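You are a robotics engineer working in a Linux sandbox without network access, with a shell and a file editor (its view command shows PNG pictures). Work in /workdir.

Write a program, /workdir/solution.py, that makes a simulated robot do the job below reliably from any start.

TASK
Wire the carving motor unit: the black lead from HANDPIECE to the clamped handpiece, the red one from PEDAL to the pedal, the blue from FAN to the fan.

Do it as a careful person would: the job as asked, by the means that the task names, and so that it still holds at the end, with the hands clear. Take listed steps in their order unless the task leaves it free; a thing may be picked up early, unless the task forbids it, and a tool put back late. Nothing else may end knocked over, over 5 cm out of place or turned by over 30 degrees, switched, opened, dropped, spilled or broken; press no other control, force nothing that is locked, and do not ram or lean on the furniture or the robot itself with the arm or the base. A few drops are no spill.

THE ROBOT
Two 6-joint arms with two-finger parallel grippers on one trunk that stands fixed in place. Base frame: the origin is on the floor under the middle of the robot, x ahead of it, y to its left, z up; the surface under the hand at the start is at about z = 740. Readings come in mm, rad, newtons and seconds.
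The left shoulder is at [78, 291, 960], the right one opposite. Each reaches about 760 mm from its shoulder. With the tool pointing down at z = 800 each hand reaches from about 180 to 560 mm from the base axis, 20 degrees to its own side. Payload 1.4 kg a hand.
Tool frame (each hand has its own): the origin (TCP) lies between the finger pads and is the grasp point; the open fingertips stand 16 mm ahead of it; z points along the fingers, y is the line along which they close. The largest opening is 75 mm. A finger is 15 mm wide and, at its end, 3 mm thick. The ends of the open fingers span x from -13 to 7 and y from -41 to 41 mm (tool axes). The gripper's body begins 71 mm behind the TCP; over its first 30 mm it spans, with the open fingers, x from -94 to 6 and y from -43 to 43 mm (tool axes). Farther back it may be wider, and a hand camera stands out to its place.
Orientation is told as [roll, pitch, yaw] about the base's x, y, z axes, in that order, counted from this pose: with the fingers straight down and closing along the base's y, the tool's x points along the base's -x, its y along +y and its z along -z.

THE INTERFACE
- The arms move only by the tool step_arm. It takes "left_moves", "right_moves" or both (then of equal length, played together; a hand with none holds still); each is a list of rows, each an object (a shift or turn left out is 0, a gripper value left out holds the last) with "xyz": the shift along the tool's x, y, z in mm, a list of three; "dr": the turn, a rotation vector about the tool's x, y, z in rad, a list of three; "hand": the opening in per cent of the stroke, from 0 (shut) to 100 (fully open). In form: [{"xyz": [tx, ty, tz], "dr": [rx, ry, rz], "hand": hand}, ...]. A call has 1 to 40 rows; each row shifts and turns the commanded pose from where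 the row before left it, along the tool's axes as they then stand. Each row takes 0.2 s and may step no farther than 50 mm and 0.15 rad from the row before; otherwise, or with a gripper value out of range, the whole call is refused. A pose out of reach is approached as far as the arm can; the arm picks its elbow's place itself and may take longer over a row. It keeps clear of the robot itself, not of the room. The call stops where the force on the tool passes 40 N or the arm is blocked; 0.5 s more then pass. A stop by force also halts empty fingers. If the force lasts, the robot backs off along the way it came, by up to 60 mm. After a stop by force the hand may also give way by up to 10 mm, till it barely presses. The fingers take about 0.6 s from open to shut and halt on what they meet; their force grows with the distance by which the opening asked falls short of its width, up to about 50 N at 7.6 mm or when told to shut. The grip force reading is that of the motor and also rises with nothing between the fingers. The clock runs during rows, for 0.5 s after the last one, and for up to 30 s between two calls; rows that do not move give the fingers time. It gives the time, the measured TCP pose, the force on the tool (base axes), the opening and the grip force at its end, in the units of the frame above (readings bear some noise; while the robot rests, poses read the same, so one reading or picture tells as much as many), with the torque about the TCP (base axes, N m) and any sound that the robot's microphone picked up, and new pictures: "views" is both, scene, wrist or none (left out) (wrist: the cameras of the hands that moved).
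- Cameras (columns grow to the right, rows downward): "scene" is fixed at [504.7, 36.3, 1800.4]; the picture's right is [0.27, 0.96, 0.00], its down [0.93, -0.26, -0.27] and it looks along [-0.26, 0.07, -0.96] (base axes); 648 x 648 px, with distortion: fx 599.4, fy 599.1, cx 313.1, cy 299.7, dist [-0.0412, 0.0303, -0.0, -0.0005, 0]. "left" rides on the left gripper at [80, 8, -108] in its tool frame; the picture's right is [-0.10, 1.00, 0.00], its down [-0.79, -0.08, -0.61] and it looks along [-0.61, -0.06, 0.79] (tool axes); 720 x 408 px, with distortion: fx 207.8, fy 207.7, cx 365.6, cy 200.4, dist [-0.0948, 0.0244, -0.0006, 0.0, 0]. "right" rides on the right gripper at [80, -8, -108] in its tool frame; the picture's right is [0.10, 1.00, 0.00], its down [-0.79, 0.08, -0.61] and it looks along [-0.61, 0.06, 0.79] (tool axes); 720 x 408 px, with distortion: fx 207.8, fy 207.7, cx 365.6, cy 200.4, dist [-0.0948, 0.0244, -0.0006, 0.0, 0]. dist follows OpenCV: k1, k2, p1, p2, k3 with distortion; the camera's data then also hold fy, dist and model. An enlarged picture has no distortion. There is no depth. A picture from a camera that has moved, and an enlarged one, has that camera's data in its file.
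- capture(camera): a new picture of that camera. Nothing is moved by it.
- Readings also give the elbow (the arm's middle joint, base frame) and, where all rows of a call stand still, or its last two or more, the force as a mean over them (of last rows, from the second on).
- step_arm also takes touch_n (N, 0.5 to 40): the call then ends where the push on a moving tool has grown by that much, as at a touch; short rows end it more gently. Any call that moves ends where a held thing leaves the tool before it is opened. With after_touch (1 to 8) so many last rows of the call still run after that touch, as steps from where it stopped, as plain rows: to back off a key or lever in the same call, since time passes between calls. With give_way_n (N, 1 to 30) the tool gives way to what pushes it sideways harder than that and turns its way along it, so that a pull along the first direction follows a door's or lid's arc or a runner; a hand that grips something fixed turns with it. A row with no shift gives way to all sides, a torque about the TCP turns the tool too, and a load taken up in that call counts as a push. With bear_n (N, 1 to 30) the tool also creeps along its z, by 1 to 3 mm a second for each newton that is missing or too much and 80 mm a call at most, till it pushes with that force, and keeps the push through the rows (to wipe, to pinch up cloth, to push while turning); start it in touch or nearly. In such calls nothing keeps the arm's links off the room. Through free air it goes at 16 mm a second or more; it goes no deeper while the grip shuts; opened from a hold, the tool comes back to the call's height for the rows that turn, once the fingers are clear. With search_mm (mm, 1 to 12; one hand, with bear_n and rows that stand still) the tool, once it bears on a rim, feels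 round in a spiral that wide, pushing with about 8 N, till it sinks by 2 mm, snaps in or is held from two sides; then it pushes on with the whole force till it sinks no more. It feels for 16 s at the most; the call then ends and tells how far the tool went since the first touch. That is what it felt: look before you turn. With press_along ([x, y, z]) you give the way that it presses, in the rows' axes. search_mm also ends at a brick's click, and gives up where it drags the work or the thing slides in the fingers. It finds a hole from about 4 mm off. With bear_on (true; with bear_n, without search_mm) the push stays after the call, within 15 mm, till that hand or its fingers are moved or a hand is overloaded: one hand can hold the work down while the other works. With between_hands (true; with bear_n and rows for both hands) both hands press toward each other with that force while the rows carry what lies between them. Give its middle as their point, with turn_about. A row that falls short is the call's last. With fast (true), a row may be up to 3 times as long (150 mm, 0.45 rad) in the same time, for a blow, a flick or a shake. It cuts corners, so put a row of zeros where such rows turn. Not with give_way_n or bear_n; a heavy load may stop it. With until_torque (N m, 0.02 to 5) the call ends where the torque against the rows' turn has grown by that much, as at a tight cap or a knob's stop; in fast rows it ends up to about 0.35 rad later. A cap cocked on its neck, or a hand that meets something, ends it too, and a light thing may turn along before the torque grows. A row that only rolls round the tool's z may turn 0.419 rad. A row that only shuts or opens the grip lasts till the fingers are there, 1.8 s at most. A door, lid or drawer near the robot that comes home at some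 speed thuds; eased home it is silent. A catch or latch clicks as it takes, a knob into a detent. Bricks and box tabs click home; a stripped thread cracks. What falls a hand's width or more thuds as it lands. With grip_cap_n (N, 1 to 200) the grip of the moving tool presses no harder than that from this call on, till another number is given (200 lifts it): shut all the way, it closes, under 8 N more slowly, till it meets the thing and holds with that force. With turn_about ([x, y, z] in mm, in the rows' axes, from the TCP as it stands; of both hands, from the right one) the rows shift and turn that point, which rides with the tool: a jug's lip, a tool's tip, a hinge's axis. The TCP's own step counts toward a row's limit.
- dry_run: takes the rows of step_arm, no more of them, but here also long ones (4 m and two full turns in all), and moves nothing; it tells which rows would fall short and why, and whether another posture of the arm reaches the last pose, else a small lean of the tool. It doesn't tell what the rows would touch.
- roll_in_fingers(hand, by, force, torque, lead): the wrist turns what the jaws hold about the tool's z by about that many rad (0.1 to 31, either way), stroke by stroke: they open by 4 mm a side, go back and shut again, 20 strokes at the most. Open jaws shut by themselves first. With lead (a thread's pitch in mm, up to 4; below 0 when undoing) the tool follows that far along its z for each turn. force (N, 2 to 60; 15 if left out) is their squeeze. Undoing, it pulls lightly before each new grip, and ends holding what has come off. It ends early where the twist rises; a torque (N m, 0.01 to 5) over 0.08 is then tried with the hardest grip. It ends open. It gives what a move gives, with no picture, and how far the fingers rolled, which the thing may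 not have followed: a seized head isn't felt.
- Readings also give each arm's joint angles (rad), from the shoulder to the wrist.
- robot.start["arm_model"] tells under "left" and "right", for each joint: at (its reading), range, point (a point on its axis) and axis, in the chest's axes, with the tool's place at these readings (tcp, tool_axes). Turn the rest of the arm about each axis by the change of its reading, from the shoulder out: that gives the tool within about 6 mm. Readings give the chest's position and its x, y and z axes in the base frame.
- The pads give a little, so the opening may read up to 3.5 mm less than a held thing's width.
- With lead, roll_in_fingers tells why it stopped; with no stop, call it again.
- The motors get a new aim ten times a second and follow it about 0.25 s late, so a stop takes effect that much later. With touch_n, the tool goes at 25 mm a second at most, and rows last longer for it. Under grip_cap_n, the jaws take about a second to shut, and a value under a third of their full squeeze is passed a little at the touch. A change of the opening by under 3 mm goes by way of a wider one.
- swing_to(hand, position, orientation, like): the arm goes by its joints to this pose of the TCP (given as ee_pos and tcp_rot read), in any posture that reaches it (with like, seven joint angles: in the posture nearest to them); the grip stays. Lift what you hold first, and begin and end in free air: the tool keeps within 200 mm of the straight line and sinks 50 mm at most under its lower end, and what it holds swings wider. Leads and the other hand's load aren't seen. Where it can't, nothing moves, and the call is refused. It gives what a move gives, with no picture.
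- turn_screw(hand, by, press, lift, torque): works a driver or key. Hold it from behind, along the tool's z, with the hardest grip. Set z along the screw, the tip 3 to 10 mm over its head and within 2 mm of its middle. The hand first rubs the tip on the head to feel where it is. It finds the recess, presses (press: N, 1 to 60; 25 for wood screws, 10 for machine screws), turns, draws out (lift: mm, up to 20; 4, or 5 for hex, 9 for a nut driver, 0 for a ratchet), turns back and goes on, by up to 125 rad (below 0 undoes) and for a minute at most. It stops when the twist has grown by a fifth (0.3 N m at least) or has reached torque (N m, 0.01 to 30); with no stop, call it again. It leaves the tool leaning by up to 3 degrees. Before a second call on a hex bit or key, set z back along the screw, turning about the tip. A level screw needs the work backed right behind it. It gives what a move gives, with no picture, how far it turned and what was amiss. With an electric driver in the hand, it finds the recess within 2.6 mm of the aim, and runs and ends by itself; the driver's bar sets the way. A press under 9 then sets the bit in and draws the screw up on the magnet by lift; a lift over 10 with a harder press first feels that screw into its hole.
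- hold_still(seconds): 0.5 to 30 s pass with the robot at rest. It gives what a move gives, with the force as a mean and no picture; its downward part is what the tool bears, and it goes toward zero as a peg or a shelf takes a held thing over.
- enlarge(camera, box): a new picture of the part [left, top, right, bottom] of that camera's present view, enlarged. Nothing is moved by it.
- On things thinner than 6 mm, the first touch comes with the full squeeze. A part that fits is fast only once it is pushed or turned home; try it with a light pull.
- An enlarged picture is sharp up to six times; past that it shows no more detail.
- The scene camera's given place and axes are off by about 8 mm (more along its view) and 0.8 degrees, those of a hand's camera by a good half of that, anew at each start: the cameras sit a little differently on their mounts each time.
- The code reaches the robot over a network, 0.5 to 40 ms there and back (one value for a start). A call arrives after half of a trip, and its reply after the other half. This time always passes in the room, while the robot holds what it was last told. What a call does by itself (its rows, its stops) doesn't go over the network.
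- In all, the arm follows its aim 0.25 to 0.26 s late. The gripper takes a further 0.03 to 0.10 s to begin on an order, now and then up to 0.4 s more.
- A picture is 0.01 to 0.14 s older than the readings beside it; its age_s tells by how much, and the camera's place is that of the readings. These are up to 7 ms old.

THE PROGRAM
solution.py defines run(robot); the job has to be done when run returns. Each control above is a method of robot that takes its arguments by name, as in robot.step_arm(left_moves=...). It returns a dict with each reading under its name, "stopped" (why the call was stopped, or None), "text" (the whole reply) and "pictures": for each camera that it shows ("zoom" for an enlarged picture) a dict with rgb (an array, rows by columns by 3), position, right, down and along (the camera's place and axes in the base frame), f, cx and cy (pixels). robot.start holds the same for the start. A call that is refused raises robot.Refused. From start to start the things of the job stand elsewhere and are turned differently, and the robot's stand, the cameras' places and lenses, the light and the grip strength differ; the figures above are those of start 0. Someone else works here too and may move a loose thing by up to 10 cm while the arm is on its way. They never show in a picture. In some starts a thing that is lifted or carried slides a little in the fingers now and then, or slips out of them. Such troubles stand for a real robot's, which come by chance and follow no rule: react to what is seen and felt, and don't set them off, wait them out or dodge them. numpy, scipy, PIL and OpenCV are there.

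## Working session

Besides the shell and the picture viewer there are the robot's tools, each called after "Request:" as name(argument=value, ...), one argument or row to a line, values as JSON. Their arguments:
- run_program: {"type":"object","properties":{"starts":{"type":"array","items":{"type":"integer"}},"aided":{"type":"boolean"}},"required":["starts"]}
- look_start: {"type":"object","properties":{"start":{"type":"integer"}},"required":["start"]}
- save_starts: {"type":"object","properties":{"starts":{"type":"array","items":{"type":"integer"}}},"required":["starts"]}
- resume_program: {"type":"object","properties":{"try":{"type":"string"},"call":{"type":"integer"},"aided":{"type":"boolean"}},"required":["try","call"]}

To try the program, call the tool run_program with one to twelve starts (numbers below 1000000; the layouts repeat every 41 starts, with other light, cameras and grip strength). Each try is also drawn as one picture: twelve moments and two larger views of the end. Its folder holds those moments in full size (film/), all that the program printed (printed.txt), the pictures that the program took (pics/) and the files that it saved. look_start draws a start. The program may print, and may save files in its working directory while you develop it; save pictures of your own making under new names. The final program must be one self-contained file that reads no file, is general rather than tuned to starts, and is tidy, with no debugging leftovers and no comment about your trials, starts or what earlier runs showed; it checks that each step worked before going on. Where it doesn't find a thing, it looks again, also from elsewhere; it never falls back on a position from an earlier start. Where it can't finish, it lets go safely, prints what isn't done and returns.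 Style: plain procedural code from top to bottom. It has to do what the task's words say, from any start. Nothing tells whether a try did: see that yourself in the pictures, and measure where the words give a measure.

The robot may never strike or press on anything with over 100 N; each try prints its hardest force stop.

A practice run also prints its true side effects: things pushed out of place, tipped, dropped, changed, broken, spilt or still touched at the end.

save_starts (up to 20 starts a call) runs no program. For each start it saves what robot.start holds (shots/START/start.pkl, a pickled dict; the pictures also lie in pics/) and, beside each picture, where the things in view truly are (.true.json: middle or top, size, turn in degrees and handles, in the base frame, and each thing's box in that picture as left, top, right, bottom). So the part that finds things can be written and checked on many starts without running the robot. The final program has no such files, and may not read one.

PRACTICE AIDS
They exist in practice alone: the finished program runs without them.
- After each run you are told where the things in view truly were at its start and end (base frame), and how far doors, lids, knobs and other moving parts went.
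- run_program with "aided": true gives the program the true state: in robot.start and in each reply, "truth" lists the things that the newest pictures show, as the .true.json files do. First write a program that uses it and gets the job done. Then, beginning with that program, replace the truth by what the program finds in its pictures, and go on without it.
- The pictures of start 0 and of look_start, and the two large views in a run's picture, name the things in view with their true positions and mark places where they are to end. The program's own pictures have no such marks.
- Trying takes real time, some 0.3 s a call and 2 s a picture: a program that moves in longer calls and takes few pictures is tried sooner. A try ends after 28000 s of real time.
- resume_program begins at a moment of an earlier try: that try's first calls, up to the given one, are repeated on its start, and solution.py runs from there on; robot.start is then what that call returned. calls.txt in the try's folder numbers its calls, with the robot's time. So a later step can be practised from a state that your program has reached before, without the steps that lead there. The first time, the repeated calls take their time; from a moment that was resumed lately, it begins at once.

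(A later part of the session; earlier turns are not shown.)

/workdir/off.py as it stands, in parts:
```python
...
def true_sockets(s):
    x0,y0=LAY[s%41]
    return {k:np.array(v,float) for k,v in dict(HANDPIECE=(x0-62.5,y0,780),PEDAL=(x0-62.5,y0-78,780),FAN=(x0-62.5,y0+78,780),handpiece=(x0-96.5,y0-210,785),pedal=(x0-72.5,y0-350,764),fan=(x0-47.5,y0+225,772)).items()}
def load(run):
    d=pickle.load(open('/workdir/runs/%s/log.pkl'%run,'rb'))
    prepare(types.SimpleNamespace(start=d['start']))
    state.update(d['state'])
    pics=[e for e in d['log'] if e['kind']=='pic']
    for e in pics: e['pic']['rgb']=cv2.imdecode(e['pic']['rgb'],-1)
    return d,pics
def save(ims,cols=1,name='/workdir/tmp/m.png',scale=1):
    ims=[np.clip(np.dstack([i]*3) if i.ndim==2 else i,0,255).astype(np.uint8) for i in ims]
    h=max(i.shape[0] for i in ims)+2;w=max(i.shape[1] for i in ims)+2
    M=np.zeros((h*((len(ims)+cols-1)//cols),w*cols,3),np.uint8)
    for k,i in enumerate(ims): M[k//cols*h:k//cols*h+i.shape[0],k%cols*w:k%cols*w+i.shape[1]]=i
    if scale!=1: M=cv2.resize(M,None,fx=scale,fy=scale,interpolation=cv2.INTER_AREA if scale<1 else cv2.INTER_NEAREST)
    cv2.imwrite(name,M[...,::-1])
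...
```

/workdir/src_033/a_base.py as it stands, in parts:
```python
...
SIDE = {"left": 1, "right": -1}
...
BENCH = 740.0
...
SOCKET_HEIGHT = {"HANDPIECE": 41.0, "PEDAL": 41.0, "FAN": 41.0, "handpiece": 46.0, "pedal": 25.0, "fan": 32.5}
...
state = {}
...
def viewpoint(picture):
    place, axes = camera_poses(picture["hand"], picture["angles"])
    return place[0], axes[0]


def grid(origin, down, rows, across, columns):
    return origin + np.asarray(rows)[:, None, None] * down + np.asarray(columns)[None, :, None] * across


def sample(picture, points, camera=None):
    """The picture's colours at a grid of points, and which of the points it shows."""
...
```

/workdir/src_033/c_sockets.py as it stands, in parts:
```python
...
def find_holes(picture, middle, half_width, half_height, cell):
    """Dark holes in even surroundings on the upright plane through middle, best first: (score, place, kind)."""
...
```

View /workdir/tmp/m.png

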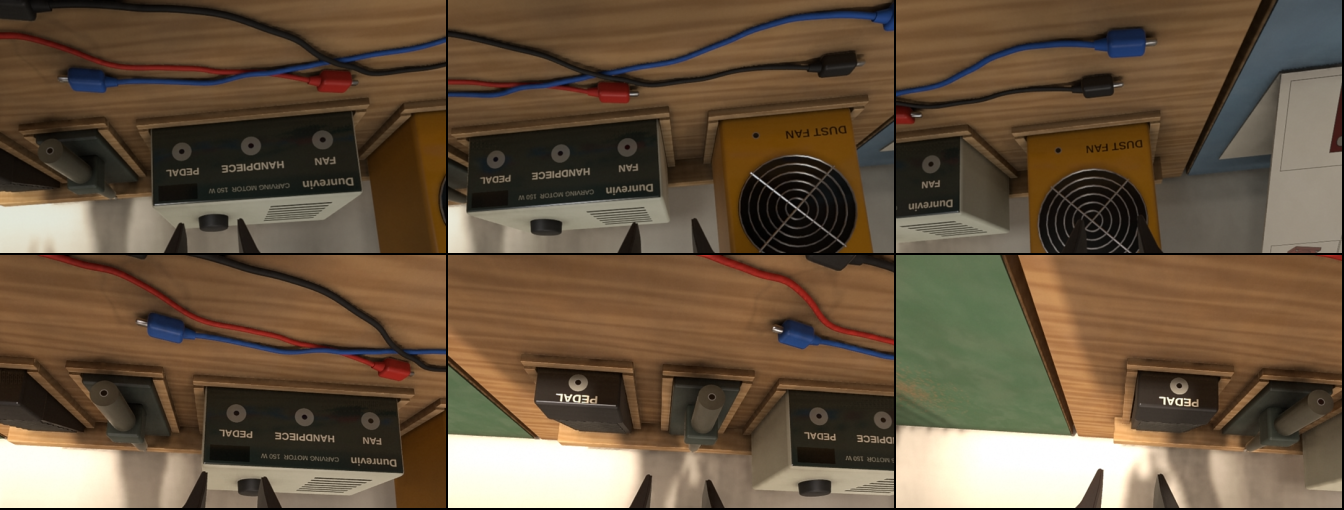

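```bash
cd /workdir && cat src/c_sockets.py && cat t44.py && cat off.py
```

```text
# ---------------------------------------------------------------- sockets

def ring_mean(image, inner, outer):
    """Mean over a ring (radii in pixels) round each pixel."""
    span = np.arange(-int(outer), int(outer) + 1)
    radius = np.hypot(span[:, None], span)
    kernel = ((radius >= inner) & (radius <= outer)).astype(np.float32)
    return cv2.filter2D(image, -1, kernel / kernel.sum())


def find_holes(picture, middle, half_width, half_height, cell):
    """Dark holes in even surroundings on the upright plane through middle, best first: (score, place, kind)."""
    points = grid(middle, Z, np.arange(-half_height - 14, half_height + 14, cell),
                  Y, np.arange(-half_width - 14, half_width + 14, cell))
    colours, shown = sample(picture, points)
    grey = colours[..., :2].mean(2)
    around = ring_mean(grey, 5 / cell, 8.3 / cell)
    uneven = np.sqrt(np.maximum(ring_mean(cv2.blur(grey, (3, 3)) ** 2, 5 / cell, 8.3 / cell) - around ** 2, 0))
    darkness = around - ring_mean(grey, 0, 2.6 / cell)
    score = darkness / (uneven + 0.04 * around + 0.5) * (ring_mean(shown.astype(np.float32), 0, 12 / cell) > 0.99)
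    edge = int(14 / cell)
    peaks = (score > 3) & (score == ndimage.maximum_filter(score, edge))
    holes = []
    for row, column in np.argwhere(peaks[edge:-edge, edge:-edge]) + edge:
        near = np.s_[row - edge:row + edge + 1, column - edge:column + edge + 1]
        radius = np.linalg.norm(points[near] - points[row, column], axis=2)
        weights = np.clip((around[row, column] - grey[near]) / darkness[row, column], 0.3, 0.7) - 0.3
        place = np.average(points[near][radius < 4.5], axis=0, weights=weights[radius < 4.5])
        red, _, blue = colours[near][(radius > 5) & (radius < 8)].mean(0)
        ringed = np.median(grey[near][(radius > 11.7) & (radius < 13)]) < 0.82 * around[row, column]
        holes.append((score[row, column], place, "fan" if blue < 0.3 * red else "ring" if ringed else "handpiece"))
    return sorted(holes, key=lambda hole: -hole[0])


def sweep_for_sockets(picture):
    """The sockets in a picture, each placed where its ray comes down to a socket's height."""
    eye, _ = viewpoint(picture)
    found = []
    for x in np.arange(eye[0] + 140, eye[0] + 480, 28):
        for _, seen, kind in find_holes(picture, np.array([x, eye[1], BENCH + 35]), 300, 26, 0.7):
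            place = eye + (seen - eye) * (BENCH + SOCKET_HEIGHT.get(kind, 35) - eye[2]) / (seen[2] - eye[2])
            found += [hole for hole in find_holes(picture, place, 3, 3, 0.35)[:1] if hole[2] == kind]
    found.sort(key=lambda hole: -hole[0])
    return [(*hole, picture) for index, hole in enumerate(found)
            if all(abs(hole[1][1] - better[1][1]) > 25 for better in found[:index])]


def label_ink(picture, socket):
    """How much lettering stands over a socket of the unit; it grows with the length of the word."""
    grey = sample(picture, grid(socket, Z, np.arange(17, 35, 0.5), Y, np.arange(-32, 32, 0.5)))[0].mean(2)
    return (cv2.morphologyEx(grey, cv2.MORPH_TOPHAT, np.ones((9, 9))) > 0.35 * np.median(grey)).any(0).mean()


def name_sockets(holes):
    """Group the holes of several pictures into the six sockets, by name; None unless all are there."""
    groups = []
    for hole in sorted(holes, key=lambda hole: -hole[0]):
        same = [group for group in groups if (np.abs(group[0][1] - hole[1])[:2] < [60, 32]).all()]
        same[0].append(hole) if same else groups.append([hole])
    groups.sort(key=lambda group: -sum(hole[0] for hole in group))
    kinds = {kind: [group for group in groups if group[0][2] == kind] for kind in ("ring", "fan", "handpiece")}
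    if len(kinds["ring"]) < 4 or not kinds["fan"] or not kinds["handpiece"]:
        return None
    middle = np.median([group[0][1][1] for group in kinds["ring"][:4]])
    *panel, pedal = sorted(kinds["ring"][:4], key=lambda group: abs(group[0][1][1] - middle))
    panel.sort(key=lambda group: np.median([label_ink(picture, place) for _, place, _, picture in group]))
    words = sorted((pair[0] for pair in LEADS.values()), key=len)
    return dict(zip(words, panel), pedal=pedal, fan=kinds["fan"][0], handpiece=kinds["handpiece"][0])


def note_sighting(name, picture, place):
    eye, axes = viewpoint(picture)
    state["sightings"][picture["hand"]].append((name, picture["angles"], unit(place - eye) @ axes))


def sight_socket(hand, name, tip, axes):
    """Look at a socket past the held plug, from both sides; where this hand finds it, or None."""
    sightings = state["sightings"][hand]
    first = len(sightings)
    for number, offset in enumerate(SIGHTING_PLACES):
        if number == 2 and len(sightings) > first or not holds_plug(hand):
            break
        carry(hand, state["sockets"][name] + offset - axes @ tip, axes, pace=25)
        picture = shoot(hand, corners(state["sockets"][name], [0, 35, 35]))
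        for _, place, _ in find_holes(picture, state["sockets"][name], 14, 14, 0.3)[:1]:
            note_sighting(name, picture, place)
    if len(sightings) == first:
        return None
    calibrate()
    _, angles, rays = zip(*sightings[first:])
    eyes, cameras = camera_poses(hand, np.array(angles))
    rays = np.einsum("nij,nj->ni", cameras, rays)
    return np.mean(eyes + rays * (state["sockets"][name][0] - eyes[:, :1]) / rays[:, :1], axis=0)


def survey_sockets(shift):
    """Look along the row of devices with each hand and place the six sockets; False if one isn't found."""
    pictures = []
    for hand, side in SIDE.items():
        for y in (30, 190, 350):
            travel(hand, np.array([312, side * y, BENCH + 170]) + shift, attitude(42), gap=OPEN)
            note_edges(hand)
            pictures.append(shoot(hand, corners([480, side * y, BENCH + 40], [110, 170, 30])))
        park(hand)
    state.update(sockets={}, sightings={hand: [] for hand in SIDE})
    calibrate((0.08, 0.05, 0.03, 0.015, 0.005, 0))
    named = name_sockets([hole for picture in pictures for hole in sweep_for_sockets(picture)])
    if named is None:
        return False
    for name, holes in named.items():
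        state["sockets"][name] = holes[0][1]
        for _, place, _, picture in holes:
            note_sighting(name, picture, place)
    calibrate((0, 0))
    return True


exec(open('off.py').read())
d,pics=load(sys.argv[1]); ims=[]
print({h:np.degrees(state['errors'][h][:6]) for h in SIDE})
for e in [e for e in pics if e['by']=='survey_sockets'][:6]:
    print(e['n'],[(round(float(h[0]),1),h[1].round().astype(int).tolist(),h[2]) for h in sweep_for_sockets(e['pic'])])
    ims.append(cv2.resize(e['pic']['rgb'],(446,253),interpolation=cv2.INTER_AREA))
save(ims,3)
import pickle,types,time,sys,glob,copy
_parts=sorted(glob.glob('/workdir/src/[a-w]_*.py'))+['/workdir/src/y_setup.py']
for _f in _parts: exec(compile(open(_f).read(),_f,'exec'))
np.set_printoptions(precision=1,suppress=True,linewidth=200)
LAY={0:(521,110),1:(521,-40),2:(571,160),3:(571,110),4:(571,-40),5:(521,10),6:(521,-40),7:(521,60),8:(521,10),9:(571,110),10:(621,-40),11:(521,-40),12:(621,160),13:(521,110),14:(621,160),15:(521,110),16:(571,160),17:(471,110),18:(571,110),19:(471,110),20:(521,60),21:(621,10),22:(521,160),23:(571,-40),24:(521,60),25:(521,60),26:(571,10),27:(621,10),28:(521,60),29:(521,60),30:(571,-40),31:(571,10)}
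def true_sockets(s):
    x0,y0=LAY[s%41]
    return {k:np.array(v,float) for k,v in dict(HANDPIECE=(x0-62.5,y0,780),PEDAL=(x0-62.5,y0-78,780),FAN=(x0-62.5,y0+78,780),handpiece=(x0-96.5,y0-210,785),pedal=(x0-72.5,y0-350,764),fan=(x0-47.5,y0+225,772)).items()}
def load(run):
    d=pickle.load(open('/workdir/runs/%s/log.pkl'%run,'rb'))
    prepare(types.SimpleNamespace(start=d['start']))
    state.update(d['state'])
    pics=[e for e in d['log'] if e['kind']=='pic']
    for e in pics: e['pic']['rgb']=cv2.imdecode(e['pic']['rgb'],-1)
    return d,pics
def save(ims,cols=1,name='/workdir/tmp/m.png',scale=1):
    ims=[np.clip(np.dstack([i]*3) if i.ndim==2 else i,0,255).astype(np.uint8) for i in ims]
    h=max(i.shape[0] for i in ims)+2;w=max(i.shape[1] for i in ims)+2
    M=np.zeros((h*((len(ims)+cols-1)//cols),w*cols,3),np.uint8)
    for k,i in enumerate(ims): M[k//cols*h:k//cols*h+i.shape[0],k%cols*w:k%cols*w+i.shape[1]]=i
    if scale!=1: M=cv2.resize(M,None,fx=scale,fy=scale,interpolation=cv2.INTER_AREA if scale<1 else cv2.INTER_NEAREST)
    cv2.imwrite(name,M[...,::-1])
def true_plugs(truth):
    return [(t['name'].split()[0],np.array(t['centre'])) for t in truth if t['name'].endswith('plug')]
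def paint(view,pic,plugs=()):
    c=sample(pic,view['points'])[0]*(0.35+0.4*view['wood']+0.25*view['shown'])[...,None]
    c[view['red']]=(255,0,0);c[view['blue']]=(0,80,255);c[view['black']]=(0,160,0)
    c=np.ascontiguousarray(c)
    for p in plugs:
        px=lambda q:tuple(((q-view['points'][0,0])[1::-1]/view['cell']).round().astype(int).tolist())
        cv2.line(c,px(p['middle']),px(p['middle']+25*heading(p['yaw'])),(255,255,255),1); cv2.circle(c,px(p['middle']),2,(255,255,255),-1)
    return c[::-1,::-1]
```

```bash
cd /workdir && cat src/a_base.py src/b_calib.py src/y_setup.py src/z_main.py
```

```text
"""Wire the carving motor unit: black to the handpiece, red to the pedal, blue to the fan.

The arms first calibrate themselves on the room's straight edges, their own fingertips and the
sockets.  Then, lead by lead: grip one plug, hoist the lead clear of the others and lay its far
plug before the socket it is meant for.  Each plug is gripped with the hand leaning back (after
laying it elsewhere if need be), aimed by the hand's camera, pressed in until it snaps and tried
with a light pull.  The bench is looked over before each plug and after the last.
Lengths are in mm.  The bench frame has x toward the devices and z up.
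"""
import itertools

import cv2
import numpy as np
from scipy import ndimage
from scipy.optimize import least_squares
from scipy.spatial import cKDTree
from scipy.spatial.transform import Rotation

SIDE = {"left": 1, "right": -1}
OTHER = {"left": "right", "right": "left"}
X, Y, Z = np.eye(3)
BENCH = 740.0

# The job, and the measures of its things.
LEADS = {"black": ("HANDPIECE", "handpiece"), "red": ("PEDAL", "pedal"), "blue": ("FAN", "fan")}
ORDER = [name for pair in LEADS.values() for name in pair]
SOCKET_HEIGHT = {"HANDPIECE": 41.0, "PEDAL": 41.0, "FAN": 41.0, "handpiece": 46.0, "pedal": 25.0, "fan": 32.5}
PLUG_HALF = np.array([15.0, 7.5, 7.5])
PIN = 10.0
LEAD_REACH = 370.0
LEAD_HANG = 475.0

# The robot.
JOINTS = [0, 1, 3, 4, 5, 6]
FINGERS_DOWN = np.diag([-1.0, 1.0, -1.0])
STROKE = 75.0
OPEN = 28.0
TIP_X, TIP_Z = 7.0, 16.0
GRIP_HEIGHT = 5.5
SHOULDER_SLAB = ([-200, -420, 600], [163, 420, 850])
FRICTION_LAG = np.array([0.008, 0.015, 0.014, 0.013, 0.011, 0.011])
STIFFNESS = 1000 * np.array([80, 80, 80, 13, 10, 10])
# Expected size of an arm's errors: joint zeros, camera place, camera turn, base turn, base place.
ERROR_SPREAD = np.r_[np.radians([1.5, 1.5, 1.5, 4, 4, 4]), [3] * 3, np.radians([0.4] * 3 + [1] * 3), [5] * 3]

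# The way of working.
NOSE_UP = 2.0
STEEPEST = 57.0
CARRY = BENCH + 140
VIEW_SHIFTS = [(0, 0, 0), (-20, 60, 0), (15, -60, 15)]
SIGHTING_PLACES = [(-20, 27, 32), (-20, -27, 32), (-35, 40, 55), (-35, -40, 55)]
# Where to aim, outward of a socket and above it, try by try; each hand first allows for how it yields to the side.
AIMS = [(0, 1), (2, 3), (-3, 1), (0, 6), (0, -2.5), (4, 0)]
YIELD = {"left": 2.0, "right": 0.5}
# Forces (N) that press a plug home, each with how far the hand rocks (degrees).
PRESSES = [(4, 0), (8, 0), (12, 0), (15, 0), (15, 5), (17, 10), (19, 5), (19, -4)]
# Depths and forces that pull a plug out; the last ones press it home again if it doesn't come.
PULLS = [(-50, 0), (-25, -11), (-15, -16), (-15, -21), (0, 0), (3, 17), (0, 0)]
SNAG = 18.0
ROUNDS = 30

# All that the program has learnt so far; prepare() lists it.
state = {}


# ---------------------------------------------------------------- kinematics

def turn(vector):
    return Rotation.from_rotvec(vector).as_matrix()


def turn_vector(matrix):
    return Rotation.from_matrix(matrix).as_rotvec()


def unit(vector):
    return vector / np.linalg.norm(vector, axis=-1, keepdims=True)


def heading(yaw):
    return np.array([np.cos(np.radians(yaw)), np.sin(np.radians(yaw)), 0.0])


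def bearing(vector):
    return np.degrees(np.arctan2(vector[..., 1], vector[..., 0]))


def attitude(lean, yaw=0.0, roll=0.0):
    """Tool axes with the fingers raised by lean toward the heading yaw, rolled about it (degrees)."""
    angles = np.stack(np.broadcast_arrays(-lean, roll, yaw), -1)
    return Rotation.from_euler("yxz", angles, degrees=True).as_matrix() @ FINGERS_DOWN


def chain(hand, angles, errors=None):
    """TCP, tool axes, joint points and joint axes for rows of joint readings."""
    model = state["model"][hand]
    errors = state["errors"][hand] if errors is None else errors
    angles = np.atleast_2d(angles) + errors[:6] - model["at"]
    base = turn(errors[12:15])
    axes = np.tile(base, (len(angles), 1, 1))
    shift = np.tile(model["point"][0] - base @ model["point"][0] + errors[15:18], (len(angles), 1))
    points, directions = [], []
    for point, direction, angle in zip(model["point"], model["axis"], angles.T[:, :, None, None]):
        points.append(axes @ point + shift)
        directions.append(axes @ direction)
        cross = np.cross(np.eye(3), direction)
        axes = axes @ (np.eye(3) + np.sin(angle) * cross + (1 - np.cos(angle)) * (cross @ cross))
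        shift = points[-1] - axes @ point
    return axes @ model["tcp"] + shift, axes @ model["tool"], np.stack(points, 1), np.stack(directions, 1)


def jacobian(tcp, points, directions):
    return np.concatenate([np.cross(directions, tcp[:, None] - points), directions], 2).transpose(0, 2, 1)


def postures(hand, places, attitudes):
    """Joint readings nearest to the given tool poses, and whether each pose is reached."""
    model = state["model"][hand]
    places, attitudes = np.reshape(places, (-1, 3)), np.reshape(attitudes, (-1, 3, 3))
    low, high = (model["range"] + [0.06, -0.06]).T
    away = places - model["point"][0]
    angles = np.tile([0.0, 0.4, 2.0, 0.5, 1.57, 0.0], (len(places), 1))
    angles[:, 0] = np.arctan2(away[:, 1], away[:, 0]) * model["axis"][0][2]
    weight = np.r_[[0.01] * 3, [1.0] * 3]
    free = np.ones_like(angles)
    for _ in range(30):
        tcp, axes, points, directions = chain(hand, angles)
        miss = np.c_[places - tcp, turn_vector(attitudes @ axes.transpose(0, 2, 1))] * weight
        if np.abs(miss).max() < 1e-4:
            break
        slope = jacobian(tcp, points, directions) * weight[:, None]
        pull = np.einsum("nij,ni->nj", slope, miss)
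        free = ~((angles <= low) & (pull < 0) | (angles >= high) & (pull > 0))
        slope = slope * free[:, None]
        step = np.linalg.solve(slope.transpose(0, 2, 1) @ slope + 0.003 * np.eye(6), (pull * free)[..., None])[..., 0]
        angles = np.clip(angles + step / np.maximum(1, np.abs(step).max(1, keepdims=True) / 0.4), low, high)
    return angles, np.abs(miss).max(1) < 0.005


def tool_pose(hand):
    tcp, axes, _, _ = chain(hand, state["angles"][hand])
    return tcp[0], axes[0]


def read_pose(hand):
    place, angles = state["reply"][hand + "_ee_pos"], state["reply"][hand + "_tcp_rot"]
    return np.array(place), Rotation.from_euler("xyz", angles).as_matrix() @ FINGERS_DOWN


def mount(hand, errors=None):
    """Place and axes of the hand's camera in the tool frame."""
    errors = state["errors"][hand] if errors is None else errors
    place, axes = state["mount"][hand]
    return place + errors[6:9], turn(errors[9:12]) @ axes


def camera_poses(hand, angles, errors=None):
    tcp, axes, _, _ = chain(hand, angles, errors)
    place, camera = mount(hand, errors)
    return tcp + axes @ place, axes @ camera


def tip_depth(axes, gap):
    """How far the lowest corner of the fingertips lies under the TCP."""
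    return np.abs(axes[..., 2, :]) @ [TIP_X, gap / 2 + 2, TIP_Z]


# ---------------------------------------------------------------- clearance

def hand_spheres(gap):
    """Spheres (x, y, z, radius in the tool frame) that outline the fingers, gripper and camera."""
    spheres = []
    for side in (1, -1):
        rear = [(7, 3, 16), (7, 9, -8), (7, 22, -45), (7, 23, -62)]
        middle = [(-7, 3, 16), (-15, 9, -8), (-45, 22, -60)]
        for edge in (rear, middle, np.linspace((-13, 3, 16), (-94, 12, -55), 5)):
            for a, b in zip(edge, edge[1:]):
                spheres += [(x, side * (gap / 2 + y), z, 0) for x, y, z in np.linspace(a, b, 4)]
        spheres += [(x, side * 37, -77, 7) for x in np.linspace(2, -84, 6)]
    spheres += [(-42, 0, z, 33) for z in (-110, -135, -165)] + [(-74, 0, -100, 20), (-74, 0, -125, 20)]
    spheres += [(x, 0, -118, 12) for x in (10, 35, 60)] + [(93, y, -118, 16) for y in (-8, 8)]
    return np.array(spheres, float)


def clearance(hand, angles, gap, boxes):
    """For each posture, the least distance from the hand and wrist to the boxes (low, high)."""
    tcp, axes, points, directions = chain(hand, angles)
    spheres = hand_spheres(gap)
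    wrist = tcp + axes @ [-43.0, 0.0, -166.0]
    outward = directions[:, 4] * SIDE[hand]
    arm = [wrist + outward * 45, wrist + outward * 62, points[:, 3], points[:, 3] * 0.75 + points[:, 2] * 0.25]
    centres = np.concatenate([tcp[:, None] + spheres[:, :3] @ axes.transpose(0, 2, 1), np.stack(arm, 1)], 1)
    radii = np.r_[spheres[:, 3], 36, 34, 48, 42]
    least = np.full(len(tcp), 1000.0)
    for low, high in boxes:
        beyond = np.maximum(low - centres, centres - high)
        distance = np.linalg.norm(np.maximum(beyond, 0), axis=2) + np.minimum(beyond.max(2), 0)
        least = np.minimum(least, (distance - radii).min(1))
    return least


def device_boxes():
    """The devices with their trays, placed by their sockets."""
    sockets = state["sockets"]
    if len(sockets) < 6:
        return []
    middle = np.mean([sockets[pair[0]] for pair in LEADS.values()], axis=0)
    shapes = [(middle, 0, 125, -115, 115, 120), (middle, 35, 90, -80, -20, 136), (middle, -11, 125, -127, 127, 3),
              (sockets["fan"], -2, 110, -40, 110, 194), (sockets["fan"], -11, 110, -52, 122, 3),
              (sockets["pedal"], 0, 135, -45, 45, 50), (sockets["pedal"], -11, 135, -57, 57, 3),
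              (sockets["handpiece"], 45, 160, -20, 20, 66), (sockets["handpiece"], 22, 160, -40, 40, 12),
              (sockets["handpiece"], 13, 160, -50, 50, 3)]
    boxes = [([at[0] + near, at[1] + right, BENCH - 20], [at[0] + far, at[1] + left, BENCH + top])
             for at, near, far, right, left, top in shapes]
    return boxes + [(sockets["handpiece"] - [0, 14, 14], sockets["handpiece"] + [150, 14, 14])]


def obstacles():
    """What the hands keep clear of: the robot's shelf, the devices, and the plugs in them with their cable ends."""
    filled = [state["sockets"][name] for name in state["plugged"]]
    return ([SHOULDER_SLAB] + device_boxes() + [(at - [42, 9, 9], at + [0, 9, 9]) for at in filled]
            + [(at - [85, 6, 50], at + [0, 6, 0]) for at in filled])


# ---------------------------------------------------------------- motion

def note(reply):
    state["reply"] = reply
    state["sounds"] += str(reply.get("heard", ""))
    for hand in SIDE:
        state["angles"][hand] = np.array(reply[hand + "_joint angles"])[JOINTS]
    return reply


def finger_gap(hand):
    return state["reply"][hand + "_finger_gap"]


def step(hand, rows, **options):
    """One call of step_arm.  False if it ended early or fell short."""
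    reply = note(state["robot"].step_arm(**{hand + "_moves": rows}, **options))
    upset = SIDE if reply["stopped"] else [hand] if "out of reach" in reply["text"] else []
    for each in upset:
        state["aim"][each], state["aim_known"][each] = read_pose(each), False
        state["command"][each] = state["angles"][each]
    return not upset


def command(hand, path, gap=None, rest=2, **options):
    """Command the joint postures of the path, one row each, then let the arm settle."""
    rows = []
    place, axes = state["aim"][hand]
    for goal, goal_axes in zip(*chain(hand, path, np.zeros(18))[:2]):
        spin = turn_vector(axes.T @ goal_axes)
        parts = int(max(np.linalg.norm(goal - place) / 49, np.linalg.norm(spin) / 0.148)) + 1
        for _ in range(parts):
            rows.append({"xyz": (axes.T @ (goal - place) / parts).tolist(), "dr": (spin / parts).tolist()})
            axes = axes @ turn(spin / parts)
        place = goal
    if gap is not None:
        rows[0]["hand"] = 100 * gap / STROKE
    rows += [{}] * rest
    state["aim"][hand] = place, axes
    state["command"][hand] = path[-1]
    return all(step(hand, rows[first:first + 40], **options) for first in range(0, len(rows), 40))


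def follow(hand, path, **options):
    """Go through the postures, commanding each joint ahead by the lag that its friction causes."""
    lag = state["lag"][hand]
    drift, led = np.zeros(6), []
    for before, angles in zip(np.vstack([state["angles"][hand], path]), path):
        drift = np.clip(drift + (angles - before) / 0.005, -1, 1)
        led.append(angles + drift * np.where(drift > 0, lag[0], lag[1]))
    travelled = np.abs(path[-1] - state["angles"][hand])
    arrived = command(hand, np.array(led), **options)
    if arrived and tool_pose(hand)[0][2] > BENCH + 25:
        seen = np.clip((led[-1] - state["angles"][hand]) * drift, 0, 0.05)
        for way, moved in enumerate((drift == 1, drift == -1)):
            lag[way] += 0.25 * (seen - lag[way]) * (moved & (travelled > 0.03))
    return arrived


def line_path(hand, poses, pace):
    """Postures along straight lines through the poses, about pace apart and easing at the end."""
    places = np.array([tool_pose(hand)[0]] + [place for place, _ in poses])
    attitudes = np.array([tool_pose(hand)[1]] + [axes for _, axes in poses])
    spins = turn_vector(attitudes[1:] @ attitudes[:-1].transpose(0, 2, 1))
    lengths = np.maximum(np.linalg.norm(np.diff(places, axis=0), axis=1) / pace, np.linalg.norm(spins, axis=1) / 0.125)
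    marks = np.r_[0, np.cumsum(lengths + 1e-6)]
    left = np.r_[np.arange(0.75, marks[-1], 1.0)[::-1], min(0.2, marks[-1] / 2), 0]
    along = np.interp(marks[-1] - left, marks, np.arange(len(marks)))
    leg = np.minimum(along.astype(int), len(spins) - 1)
    share = (along - leg)[:, None]
    between = places[leg] * (1 - share) + places[leg + 1] * share
    return postures(hand, between, turn(spins[leg] * share) @ attitudes[leg])[0]


def move(hand, place, axes, pace=20, **options):
    return follow(hand, line_path(hand, [(place, axes)], pace), **options)


def travel(hand, place, axes, floor=BENCH + 90, pace=40, gap=None, **options):
    """Go to a pose by the lowest clear way that crosses the bench no lower than floor."""
    start, start_axes = tool_pose(hand)
    if np.linalg.norm(place - start) < 8 and np.linalg.norm(turn_vector(axes @ start_axes.T)) < 0.05 and gap is None:
        return True
    width = max(finger_gap(hand), gap or 0)
    best = None
    for rise, back in itertools.product((0, 30, 70, 120), (0, 40, -40, 90)):
        over = [np.r_[end[:2], max(end[2], floor + rise)] for end in (start, place)]
        poses = [(over[0], start_axes), (over[0] - back * X, start_axes), (over[1] - back * X, axes), (over[1], axes)]
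        path = line_path(hand, poses + [(place, axes)], pace)
        room = clearance(hand, np.vstack([state["angles"][hand], (path[1:] + path[:-1]) / 2, path]), width, obstacles())
        spare = room.min() - min(15, room[0] - 1, room[-1] - 1)
        if best is None or spare > best[0]:
            best = spare, path
        if spare >= 0:
            break
    arrived = follow(hand, best[1], gap=gap, **options)
    if not state["aim_known"][hand] and clearance(hand, state["angles"][hand], width, obstacles())[0] > 25:
        renew_aim(hand)
    return arrived


def carry(hand, place, axes, pace):
    """Take a plug to a pose, the higher the farther it goes, so that its cable doesn't shove the other plug."""
    distance = np.linalg.norm((place - tool_pose(hand)[0])[:2])
    travel(hand, place, axes, floor=min(CARRY, BENCH + 30 + 0.55 * distance), pace=pace)


def tip_height(hand):
    tcp, axes = tool_pose(hand)
    return tcp[2] - tip_depth(axes, 2 * PLUG_HALF[1]) - BENCH


def touch_down(hand, place, axes):
    """Lower the hand by small steps, from just over place, till the fingertips rest lightly on something."""
    move(hand, place + 4 * Z, axes, pace=6)
    path, _ = postures(hand, place + np.outer(np.arange(4, -21, -3), Z), [axes] * 9)
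    path += state["command"][hand] - path[0]
    for higher, lower in zip(path, path[1:]):
        before = tip_height(hand)
        if not command(hand, [lower], rest=1):
            return bool(state["reply"]["stopped"])
        if before - tip_height(hand) < 1.3:
            return command(hand, [higher], rest=0)
    return False


def renew_aim(hand):
    """Make the commanded pose known again by swinging to where the hand is."""
    reply, pose = state["reply"], read_pose(hand)
    try:
        note(state["robot"].swing_to(hand=hand, position=reply[hand + "_ee_pos"], orientation=reply[hand + "_tcp_rot"]))
    except state["robot"].Refused:
        return
    state["aim"][hand], state["aim_known"][hand] = pose, True


def set_gap(hand, gap):
    for _ in range(3):
        step(hand, [{"hand": 100 * gap / STROKE}, {}, {}])
        if not state["reply"]["stopped"]:
            break
    return finger_gap(hand)


def park(hand):
    travel(hand, np.array([265.0, SIDE[hand] * 420, BENCH + 235]), attitude(5))


# ---------------------------------------------------------------- pictures

def to_pixels(picture, points):
    """Pixels of points given in the camera's axes."""
    depth = np.maximum(points[..., 2], 1e-3)
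    x, y = points[..., 0] / depth, points[..., 1] / depth
    k1, k2, p1, p2, k3 = picture.get("dist", np.zeros(5))
    r2 = x * x + y * y
    gain = 1 + r2 * (k1 + r2 * (k2 + r2 * k3))
    x, y = x * gain + 2 * p1 * x * y + p2 * (r2 + 2 * x * x), y * gain + p1 * (r2 + 2 * y * y) + 2 * p2 * x * y
    return np.stack([x * picture["f"] + picture["cx"], y * picture.get("fy", picture["f"]) + picture["cy"]], -1)


def to_rays(picture, pixels):
    fx, fy = picture["f"], picture.get("fy", picture["f"])
    matrix = np.array([[fx, 0, picture["cx"]], [0, fy, picture["cy"]], [0, 0, 1]])
    flat = cv2.undistortPointsIter(np.array(pixels, float).reshape(-1, 1, 2), matrix, picture.get("dist"), None, None,
                                   (cv2.TERM_CRITERIA_COUNT, 40, 0))[:, 0]
    return unit(np.c_[flat, np.ones(len(flat))])


def shoot(hand, points=None):
    """A picture from the hand's camera: the whole view, or enlarged on the given points."""
    if points is None:
        picture = state["robot"].capture(camera=hand)["pictures"][hand]
    else:
        lens = state["lens"][hand]
        size = np.array(lens["rgb"].shape[1::-1])
        place, axes = camera_poses(hand, state["angles"][hand])
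        pixels = np.clip(to_pixels(lens, (np.asarray(points) - place[0]) @ axes[0]), 0, size)
        half = size * np.clip((np.ptp(pixels, axis=0) / size).max(), 1 / 6, 0.7) / 2
        middle = np.clip((pixels.min(0) + pixels.max(0)) / 2, half, size - half)
        box = [int(edge) for edge in np.r_[middle - half, middle + half]]
        picture = state["robot"].enlarge(camera=hand, box=box)["pictures"]["zoom"]
    return dict(picture, hand=hand, angles=state["angles"][hand])


def corners(middle, half):
    return middle + np.array(list(itertools.product((-1, 1), repeat=3))) * half


def viewpoint(picture):
    place, axes = camera_poses(picture["hand"], picture["angles"])
    return place[0], axes[0]


def grid(origin, down, rows, across, columns):
    return origin + np.asarray(rows)[:, None, None] * down + np.asarray(columns)[None, :, None] * across


def sample(picture, points, camera=None):
    """The picture's colours at a grid of points, and which of the points it shows."""
    place, axes = camera or viewpoint(picture)
    pixels = np.clip(to_pixels(picture, (points - place) @ axes), -9, 9999).astype(np.float32)
    shown = ((pixels > 0) & (pixels < np.array(picture["rgb"].shape[1::-1]) - 1)).all(-1)
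    colours = cv2.remap(picture["rgb"], pixels, None, cv2.INTER_LINEAR, borderMode=cv2.BORDER_REPLICATE)
    return colours.astype(np.float32), shown


# ---------------------------------------------------------------- calibration

def note_edges(hand):
    """Record the straight edges in view; most run along an axis of the bench frame."""
    picture = shoot(hand)
    grey = (255 * (cv2.cvtColor(picture["rgb"], cv2.COLOR_RGB2GRAY) / 255) ** 0.7).astype(np.uint8)
    segments = cv2.createLineSegmentDetector().detect(grey)[0]
    if segments is None:
        return
    starts, ends = segments[:, 0, :2], segments[:, 0, 2:]
    lengths = np.linalg.norm(ends - starts, axis=1)
    middles = (starts + ends) / 2 - [picture["cx"], picture["cy"]]
    on_gripper = (middles[:, 1] > -35) & (np.abs(middles[:, 0]) < 150)
    keep = ~on_gripper & (lengths > 14)
    if keep.any():
        normals = unit(np.cross(to_rays(picture, starts[keep]), to_rays(picture, ends[keep])))
        state["edges"][hand].append((picture["angles"], normals, np.hypot(0.006, 0.35 / lengths[keep])))


def note_fingertips(hand):
    """Record where the camera sees its own open fingertips, dark against the wall."""
    half = finger_gap(hand) / 2 + 1.3
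    tcp, axes = tool_pose(hand)
    picture = shoot(hand, tcp + corners([TIP_X, 0, TIP_Z], [0, half + 20, 25]) @ axes.T)
    camera = mount(hand)
    for side in (1, -1):
        tip = np.array([TIP_X, side * half, TIP_Z])
        points = grid(tip, camera[1][:, 1], np.arange(-15, 15, 0.2), Y, np.arange(-15, 15, 0.2))
        grey = cv2.GaussianBlur(sample(picture, points, camera)[0].mean(2), (0, 0), 1)
        labels, _ = ndimage.label(grey < (np.percentile(grey[-5:], 5) + np.median(grey)) / 2)
        finger = (labels == labels[-1, grey[-1].argmin()]) & (labels > 0)
        rows, columns = np.nonzero(finger)
        if len(rows) and rows.min() > 0 and finger[rows.min():rows.min() + 6].sum(1).max() < 30:
            seen = points[rows.min(), int(round(columns[rows < rows.min() + 6].mean()))]
            state["tips"][hand].append((tip, unit(seen - camera[0]) @ camera[1]))


def misfit(hand, errors, sockets, edges):
    """How badly the arm's errors and the socket places explain what this hand saw and touched."""
    parts = [errors / ERROR_SPREAD]
    angles, index, normals, directions, weights = edges
    _, axes = camera_poses(hand, angles, errors)
    parts.append(np.einsum("ni,nij,nj->n", directions, axes[index], normals) * weights)
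    place, camera = mount(hand, errors)
    parts += [(unit(tip - place) - camera @ ray) / 0.002 for tip, ray in state["tips"][hand]]
    if state["sightings"][hand]:
        names, angles, rays = zip(*state["sightings"][hand])
        places, axes = camera_poses(hand, np.array(angles), errors)
        away = np.array([sockets[name] for name in names]) - places
        reach = np.linalg.norm(away, axis=1, keepdims=True)
        parts.append(((away - reach * np.einsum("nij,nj->ni", axes, rays)) / (0.3 + 0.003 * reach)).ravel())
    for angles, gap in state["touches"][hand]:
        tcp, axes, _, _ = chain(hand, angles, errors)
        parts.append(tcp[:, 2] - tip_depth(axes, gap) - BENCH)
    return np.concatenate(parts)


def matched_edges(hand, slack):
    """Give each recorded edge the bench axis it best runs along, and a weight."""
    angles, normals, spreads = zip(*state["edges"][hand])
    index = np.repeat(np.arange(len(angles)), [len(part) for part in normals])
    normals, spread = np.vstack(normals), np.hypot(np.concatenate(spreads), slack)
    off = np.abs(np.einsum("nij,nj->ni", camera_poses(hand, np.array(angles))[1][index], normals))
    weights = 0.5 / spread / (1 + (off.min(1) / spread / 1.5) ** 2)
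    return np.array(angles), index, normals, np.eye(3)[off.argmin(1)], weights


def calibrate(slacks=(0,)):
    """Fit both arms' errors and the socket places to all that was recorded."""
    names = list(state["sockets"])
    heights = [BENCH + SOCKET_HEIGHT[name] for name in names]

    def unpack(values):
        return dict(zip(SIDE, values[:36].reshape(2, 18) * ERROR_SPREAD)), dict(zip(names, values[36:].reshape(-1, 3)))

    def residuals(values, edges):
        errors, sockets = unpack(values)
        return np.concatenate([misfit(hand, errors[hand], sockets, edges[hand]) for hand in SIDE]
                              + [(values[38::3] - heights) / 1.0])

    for slack in slacks:
        values = np.concatenate([state["errors"][hand] / ERROR_SPREAD for hand in SIDE] + [*state["sockets"].values()])
        edges = {hand: matched_edges(hand, slack) for hand in SIDE}
        fit = least_squares(residuals, values, args=(edges,), loss="soft_l1", f_scale=2, max_nfev=40, ftol=1e-4)
        state["errors"], state["sockets"] = unpack(fit.x)


def look_round(hand):
    """Let the hand see its fingertips and the room's edges from several postures."""
    side = SIDE[hand]
    travel(hand, np.array([330, side * 130, BENCH + 240]), attitude(55), gap=STROKE)
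    note_fingertips(hand)
    travel(hand, np.array([300, side * 80, BENCH + 170]), attitude(35, -side * 80), gap=OPEN)
    note_edges(hand)
    travel(hand, np.array([300, side * 380, BENCH + 190]), attitude(22, side * 65))
    note_edges(hand)
    park(hand)
    note_edges(hand)


def touch_bench(hand):
    """Feel the bench's height with the fingertips at a spot that is free of leads."""
    low, high = state["bench"]
    xs, ys = np.arange(low[0] + 30, high[0], 15), np.arange(low[1] + 40, high[1] - 40, 20)
    spots = grid(BENCH * Z, X, xs, Y, ys).reshape(-1, 3)
    axes = attitude(25)
    places = spots - axes @ [TIP_X, 0, TIP_Z]
    merit = np.minimum(room_from_leads(spots), 35) - np.abs(spots[:, 1] - SIDE[hand] * 120) / 30
    merit[~usable(hand, places, np.tile(axes, (len(spots), 1, 1)), 15)] = -np.inf
    if np.isfinite(merit.max()):
        place = places[merit.argmax()]
        park(OTHER[hand])
        travel(hand, place + 20 * Z, axes, gap=OPEN)
        if touch_down(hand, place + 4 * Z, axes):
            state["touches"][hand].append((state["angles"][hand], finger_gap(hand)))
    calibrate()


# ---------------------------------------------------------------- the job

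def prepare(robot):
    """Begin with each arm as its model tells, and nothing known of the bench."""
    start = robot.start
    state.clear()
    state.update(robot=robot, angles={}, sounds="", sockets={}, plugged={}, failed=[], laid=[], landings=[],
                 map={colour: np.zeros((0, 2)) for colour in LEADS})
    note(start)
    chest, chest_axes = np.array(start["chest position"]), np.array(start["chest axes"])
    for hand in SIDE:
        given = {key: np.array(value, float) for key, value in start["arm_model"][hand].items()}
        model = {"at": given["at"][JOINTS], "range": given["range"][JOINTS],
                 "point": chest + given["point"][JOINTS] @ chest_axes, "axis": unit(given["axis"][JOINTS] @ chest_axes),
                 "tcp": chest + given["tcp"] @ chest_axes,
                 "tool": turn(turn_vector((given["tool_axes"] @ chest_axes).T))}
        lens = start["pictures"][hand]
        tcp, axes = read_pose(hand)
        camera = turn(turn_vector(axes.T @ np.array([lens["right"], lens["down"], lens["along"]]).T))
        own = dict(model=model, lens=lens, mount=((lens["position"] - tcp) @ axes, camera), errors=np.zeros(18),
                   aim=(tcp, axes), aim_known=True, command=state["angles"][hand], lag=np.tile(FRICTION_LAG, (2, 1)),
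                   edges=[], tips=[], sightings=[], touches=[])
        for key, value in own.items():
            state.setdefault(key, {})[hand] = value


def next_socket(assigned, tries):
    """The socket to fill next: of the first unfinished lead, the one whose plug is easier to take."""
    def difficulty(name):
        if name not in assigned:
            return 2500 + 300 * tries[name]
        return (1500 * is_trapped(name, assigned) + 500 * (plan_plugging(assigned[name], name) is None)
                + 300 * tries[name] + abs(assigned[name]["middle"][1] - state["sockets"][name][1]))

    for pair in LEADS.values():
        free = [name for name in pair if name not in state["plugged"]]
        if free:
            return min(free, key=difficulty)
    return None


def wire_up():
    """Plug the leads in, one after the other, looking the bench over before each step and after the last."""
    tries, view = dict.fromkeys(ORDER, 0), 0
    for _ in range(ROUNDS):
        assigned = assign_plugs(map_bench(VIEW_SHIFTS[view % len(VIEW_SHIFTS)]))
        name = next_socket(assigned, tries)
        if name is None:
            return
        tries[name] += 1
        view = 0 if name in assigned else view + 1
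        if view == 1:
            continue
        if tries[name] % 5 and not is_lost(name, assigned):
            held = take(name, assigned[name], lay_first=tries[name] % 5 == 3)
        else:
            # A plug that can't be had is laid anew, by hoisting the lead at its other end.
            name = partner(name)
            held = unplug(name) if name in state["plugged"] else name in assigned and take(name, assigned[name])
        if held:
            connect(name, *held)


def get_bearings():
    """Calibrate the arms, and find the sockets and the bench; False if a socket can't be found."""
    for hand in SIDE:
        park(hand)
    for hand in SIDE:
        look_round(hand)
    if not any(survey_sockets(np.array(shift)) for shift in VIEW_SHIFTS):
        return False
    map_bench()
    for hand in SIDE:
        touch_bench(hand)
    return True


def withdraw():
    """Put down what is still held and take both hands clear, the lower one first."""
    for hand in sorted(SIDE, key=lambda hand: tool_pose(hand)[0][2]):
        if holds_plug(hand):
            travel(hand, under("HANDPIECE") + [-90, 0, 20], attitude(30), pace=15)
            let_go(hand, 60 * Z)
        park(hand)


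def run(robot):
    prepare(robot)
    try:
        if get_bearings():
            wire_up()
        else:
            print("The six sockets were not all found.")
    except robot.Refused as refusal:
        print("The robot refused a call:", refusal)
    withdraw()
    for name in ORDER:
        if name not in state["plugged"]:
            print(f"Not done: the {colour_for(name)} lead is not in the socket {name}.")
```

```bash
cd /workdir && cat > t45.py <<'EOF'
exec(open('off.py').read())
d,pics=load(sys.argv[1]); ims=[]
s=int(sys.argv[1].split('start')[1]); T=true_sockets(s)
print({h:np.degrees(state['errors'][h][:6]) for h in SIDE})
print(T)
for e in [e for e in pics if e['by']=='survey_sockets']:
    p=e['pic']
    if p['hand']!='right': continue
    eye,_=viewpoint(p)
    print('pic',e['n'],'eye',eye)
    for x in np.arange(eye[0] + 140, eye[0] + 480, 28):
        for sc, seen, kind in find_holes(p, np.array([x, eye[1], BENCH + 35]), 300, 26, 0.7):
            place = eye + (seen - eye) * (BENCH + SOCKET_HEIGHT.get(kind, 35) - eye[2]) / (seen[2] - eye[2])
            if abs(place[1]-T['pedal'][1])<50:
                print('  ',round(x),round(float(sc),1),seen,kind,'->',place,[(round(float(h[0]),1),h[2]) for h in find_holes(p, place, 3, 3, 0.35)])
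    ims.append(p['rgb'])
save(ims[1:3],1)
EOF
python t45.py 035_start69
```

```text
{'left': array([-0.1, -0.2, -0.2, -1.4,  0.5, -0.8]), 'right': array([-0.2, -0.1, -0.1, -0.5, -1.7,  1.5])}
{'HANDPIECE': array([458.5,  60. , 780. ]), 'PEDAL': array([458.5, -18. , 780. ]), 'FAN': array([458.5, 138. , 780. ]), 'handpiece': array([ 424.5, -150. ,  785. ]), 'pedal': array([ 448.5, -290. ,  764. ]), 'fan': array([473.5, 285. , 772. ])}
pic 31 eye [184.6 -32.6 931.5]
pic 34 eye [ 187.1 -195.3  932.9]
   411 3.7 [ 411.1 -272.1  791.5] ring -> [ 437.2 -281.1  775. ] []
pic 37 eye [ 187.9 -352.6  930.1]
   412 3.9 [ 411.9 -296.3  791.4] ring -> [ 438.3 -289.6  775. ] []
pic 51 eye [165.1  22.3 932.2]
pic 54 eye [ 166.3 -138.9  928.8]
   418 3.2 [ 418.3 -268.6  784.6] ring -> [ 435.  -277.2  775. ] []
   446 3.5 [ 446.3 -283.   768.8] ring -> [ 435.5 -277.4  775. ] []
pic 57 eye [ 167.8 -297.3  929. ]
   504 3.4 [ 503.8 -340.2  778.3] handpiece -> [ 486.6 -338.   786. ] []
   532 3.8 [ 531.8 -343.1  765.4] handpiece -> [ 486.1 -337.4  786. ] []
   560 4.1 [ 559.8 -346.2  752.9] handpiece -> [ 486.1 -337.   786. ] []
pic 71 eye [202.9 -97.1 945.6]
pic 74 eye [ 200.6 -258.   945.7]
   425 3.3 [ 424.6 -330.   791.3] handpiece -> [ 432.2 -332.4  786. ] []
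   425 3.1 [ 424.6 -283.   785.8] ring -> [ 439.7 -284.6  775. ] []
   453 3.3 [ 452.6 -338.2  772.7] handpiece -> [ 433.1 -332.   786. ] []
pic 77 eye [ 202.1 -419.2  944.4]
   426 3.3 [ 426.1 -300.   785.3] ring -> [ 440.6 -292.2  775. ] []
   454 4.2 [ 454.1 -285.1  765.9] ring -> [ 441.3 -291.9  775. ] []
```

```bash
cd /workdir && cat > t46.py <<'EOF'
exec(open('off.py').read())
d,pics=load(sys.argv[1]); ims=[]
s=int(sys.argv[1].split('start')[1]); T=true_sockets(s)
for e in [e for e in pics if e['by']=='survey_sockets' and e['n'] in (34,37,54,74,77)]:
    p=e['pic']
    pts=grid(T['pedal']+[5,0,0],-Z,np.arange(-30,30,.25),-Y,np.arange(-30,30,.25))
    ims.append(sample(p,pts)[0])
    print([(round(float(h[0]),1),h[1],h[2]) for h in find_holes(p,T['pedal']+[5,0,0],14,14,.35)])
save(ims,5)
print(ims[1][::12,120].astype(int))
EOF
python t46.py 035_start69
```

```text
[]
[]
[]
[]
[]
[[ 61  54  47]
 [ 72  62  55]
 [ 65  53  38]
 [164 154 129]
 [ 64  53  34]
 [ 62  49  39]
 [ 72  59  46]
 [179 162 136]
 [161 144 121]
 [148 133 114]
 [123 108  91]
 [ 97  83  68]
 [ 79  66  53]
 [ 31  22  13]
 [ 17   8   3]
 [115  86  59]
 [142 109  78]
 [ 75  50  27]
 [ 74  50  29]
 [ 74  50  30]]
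```

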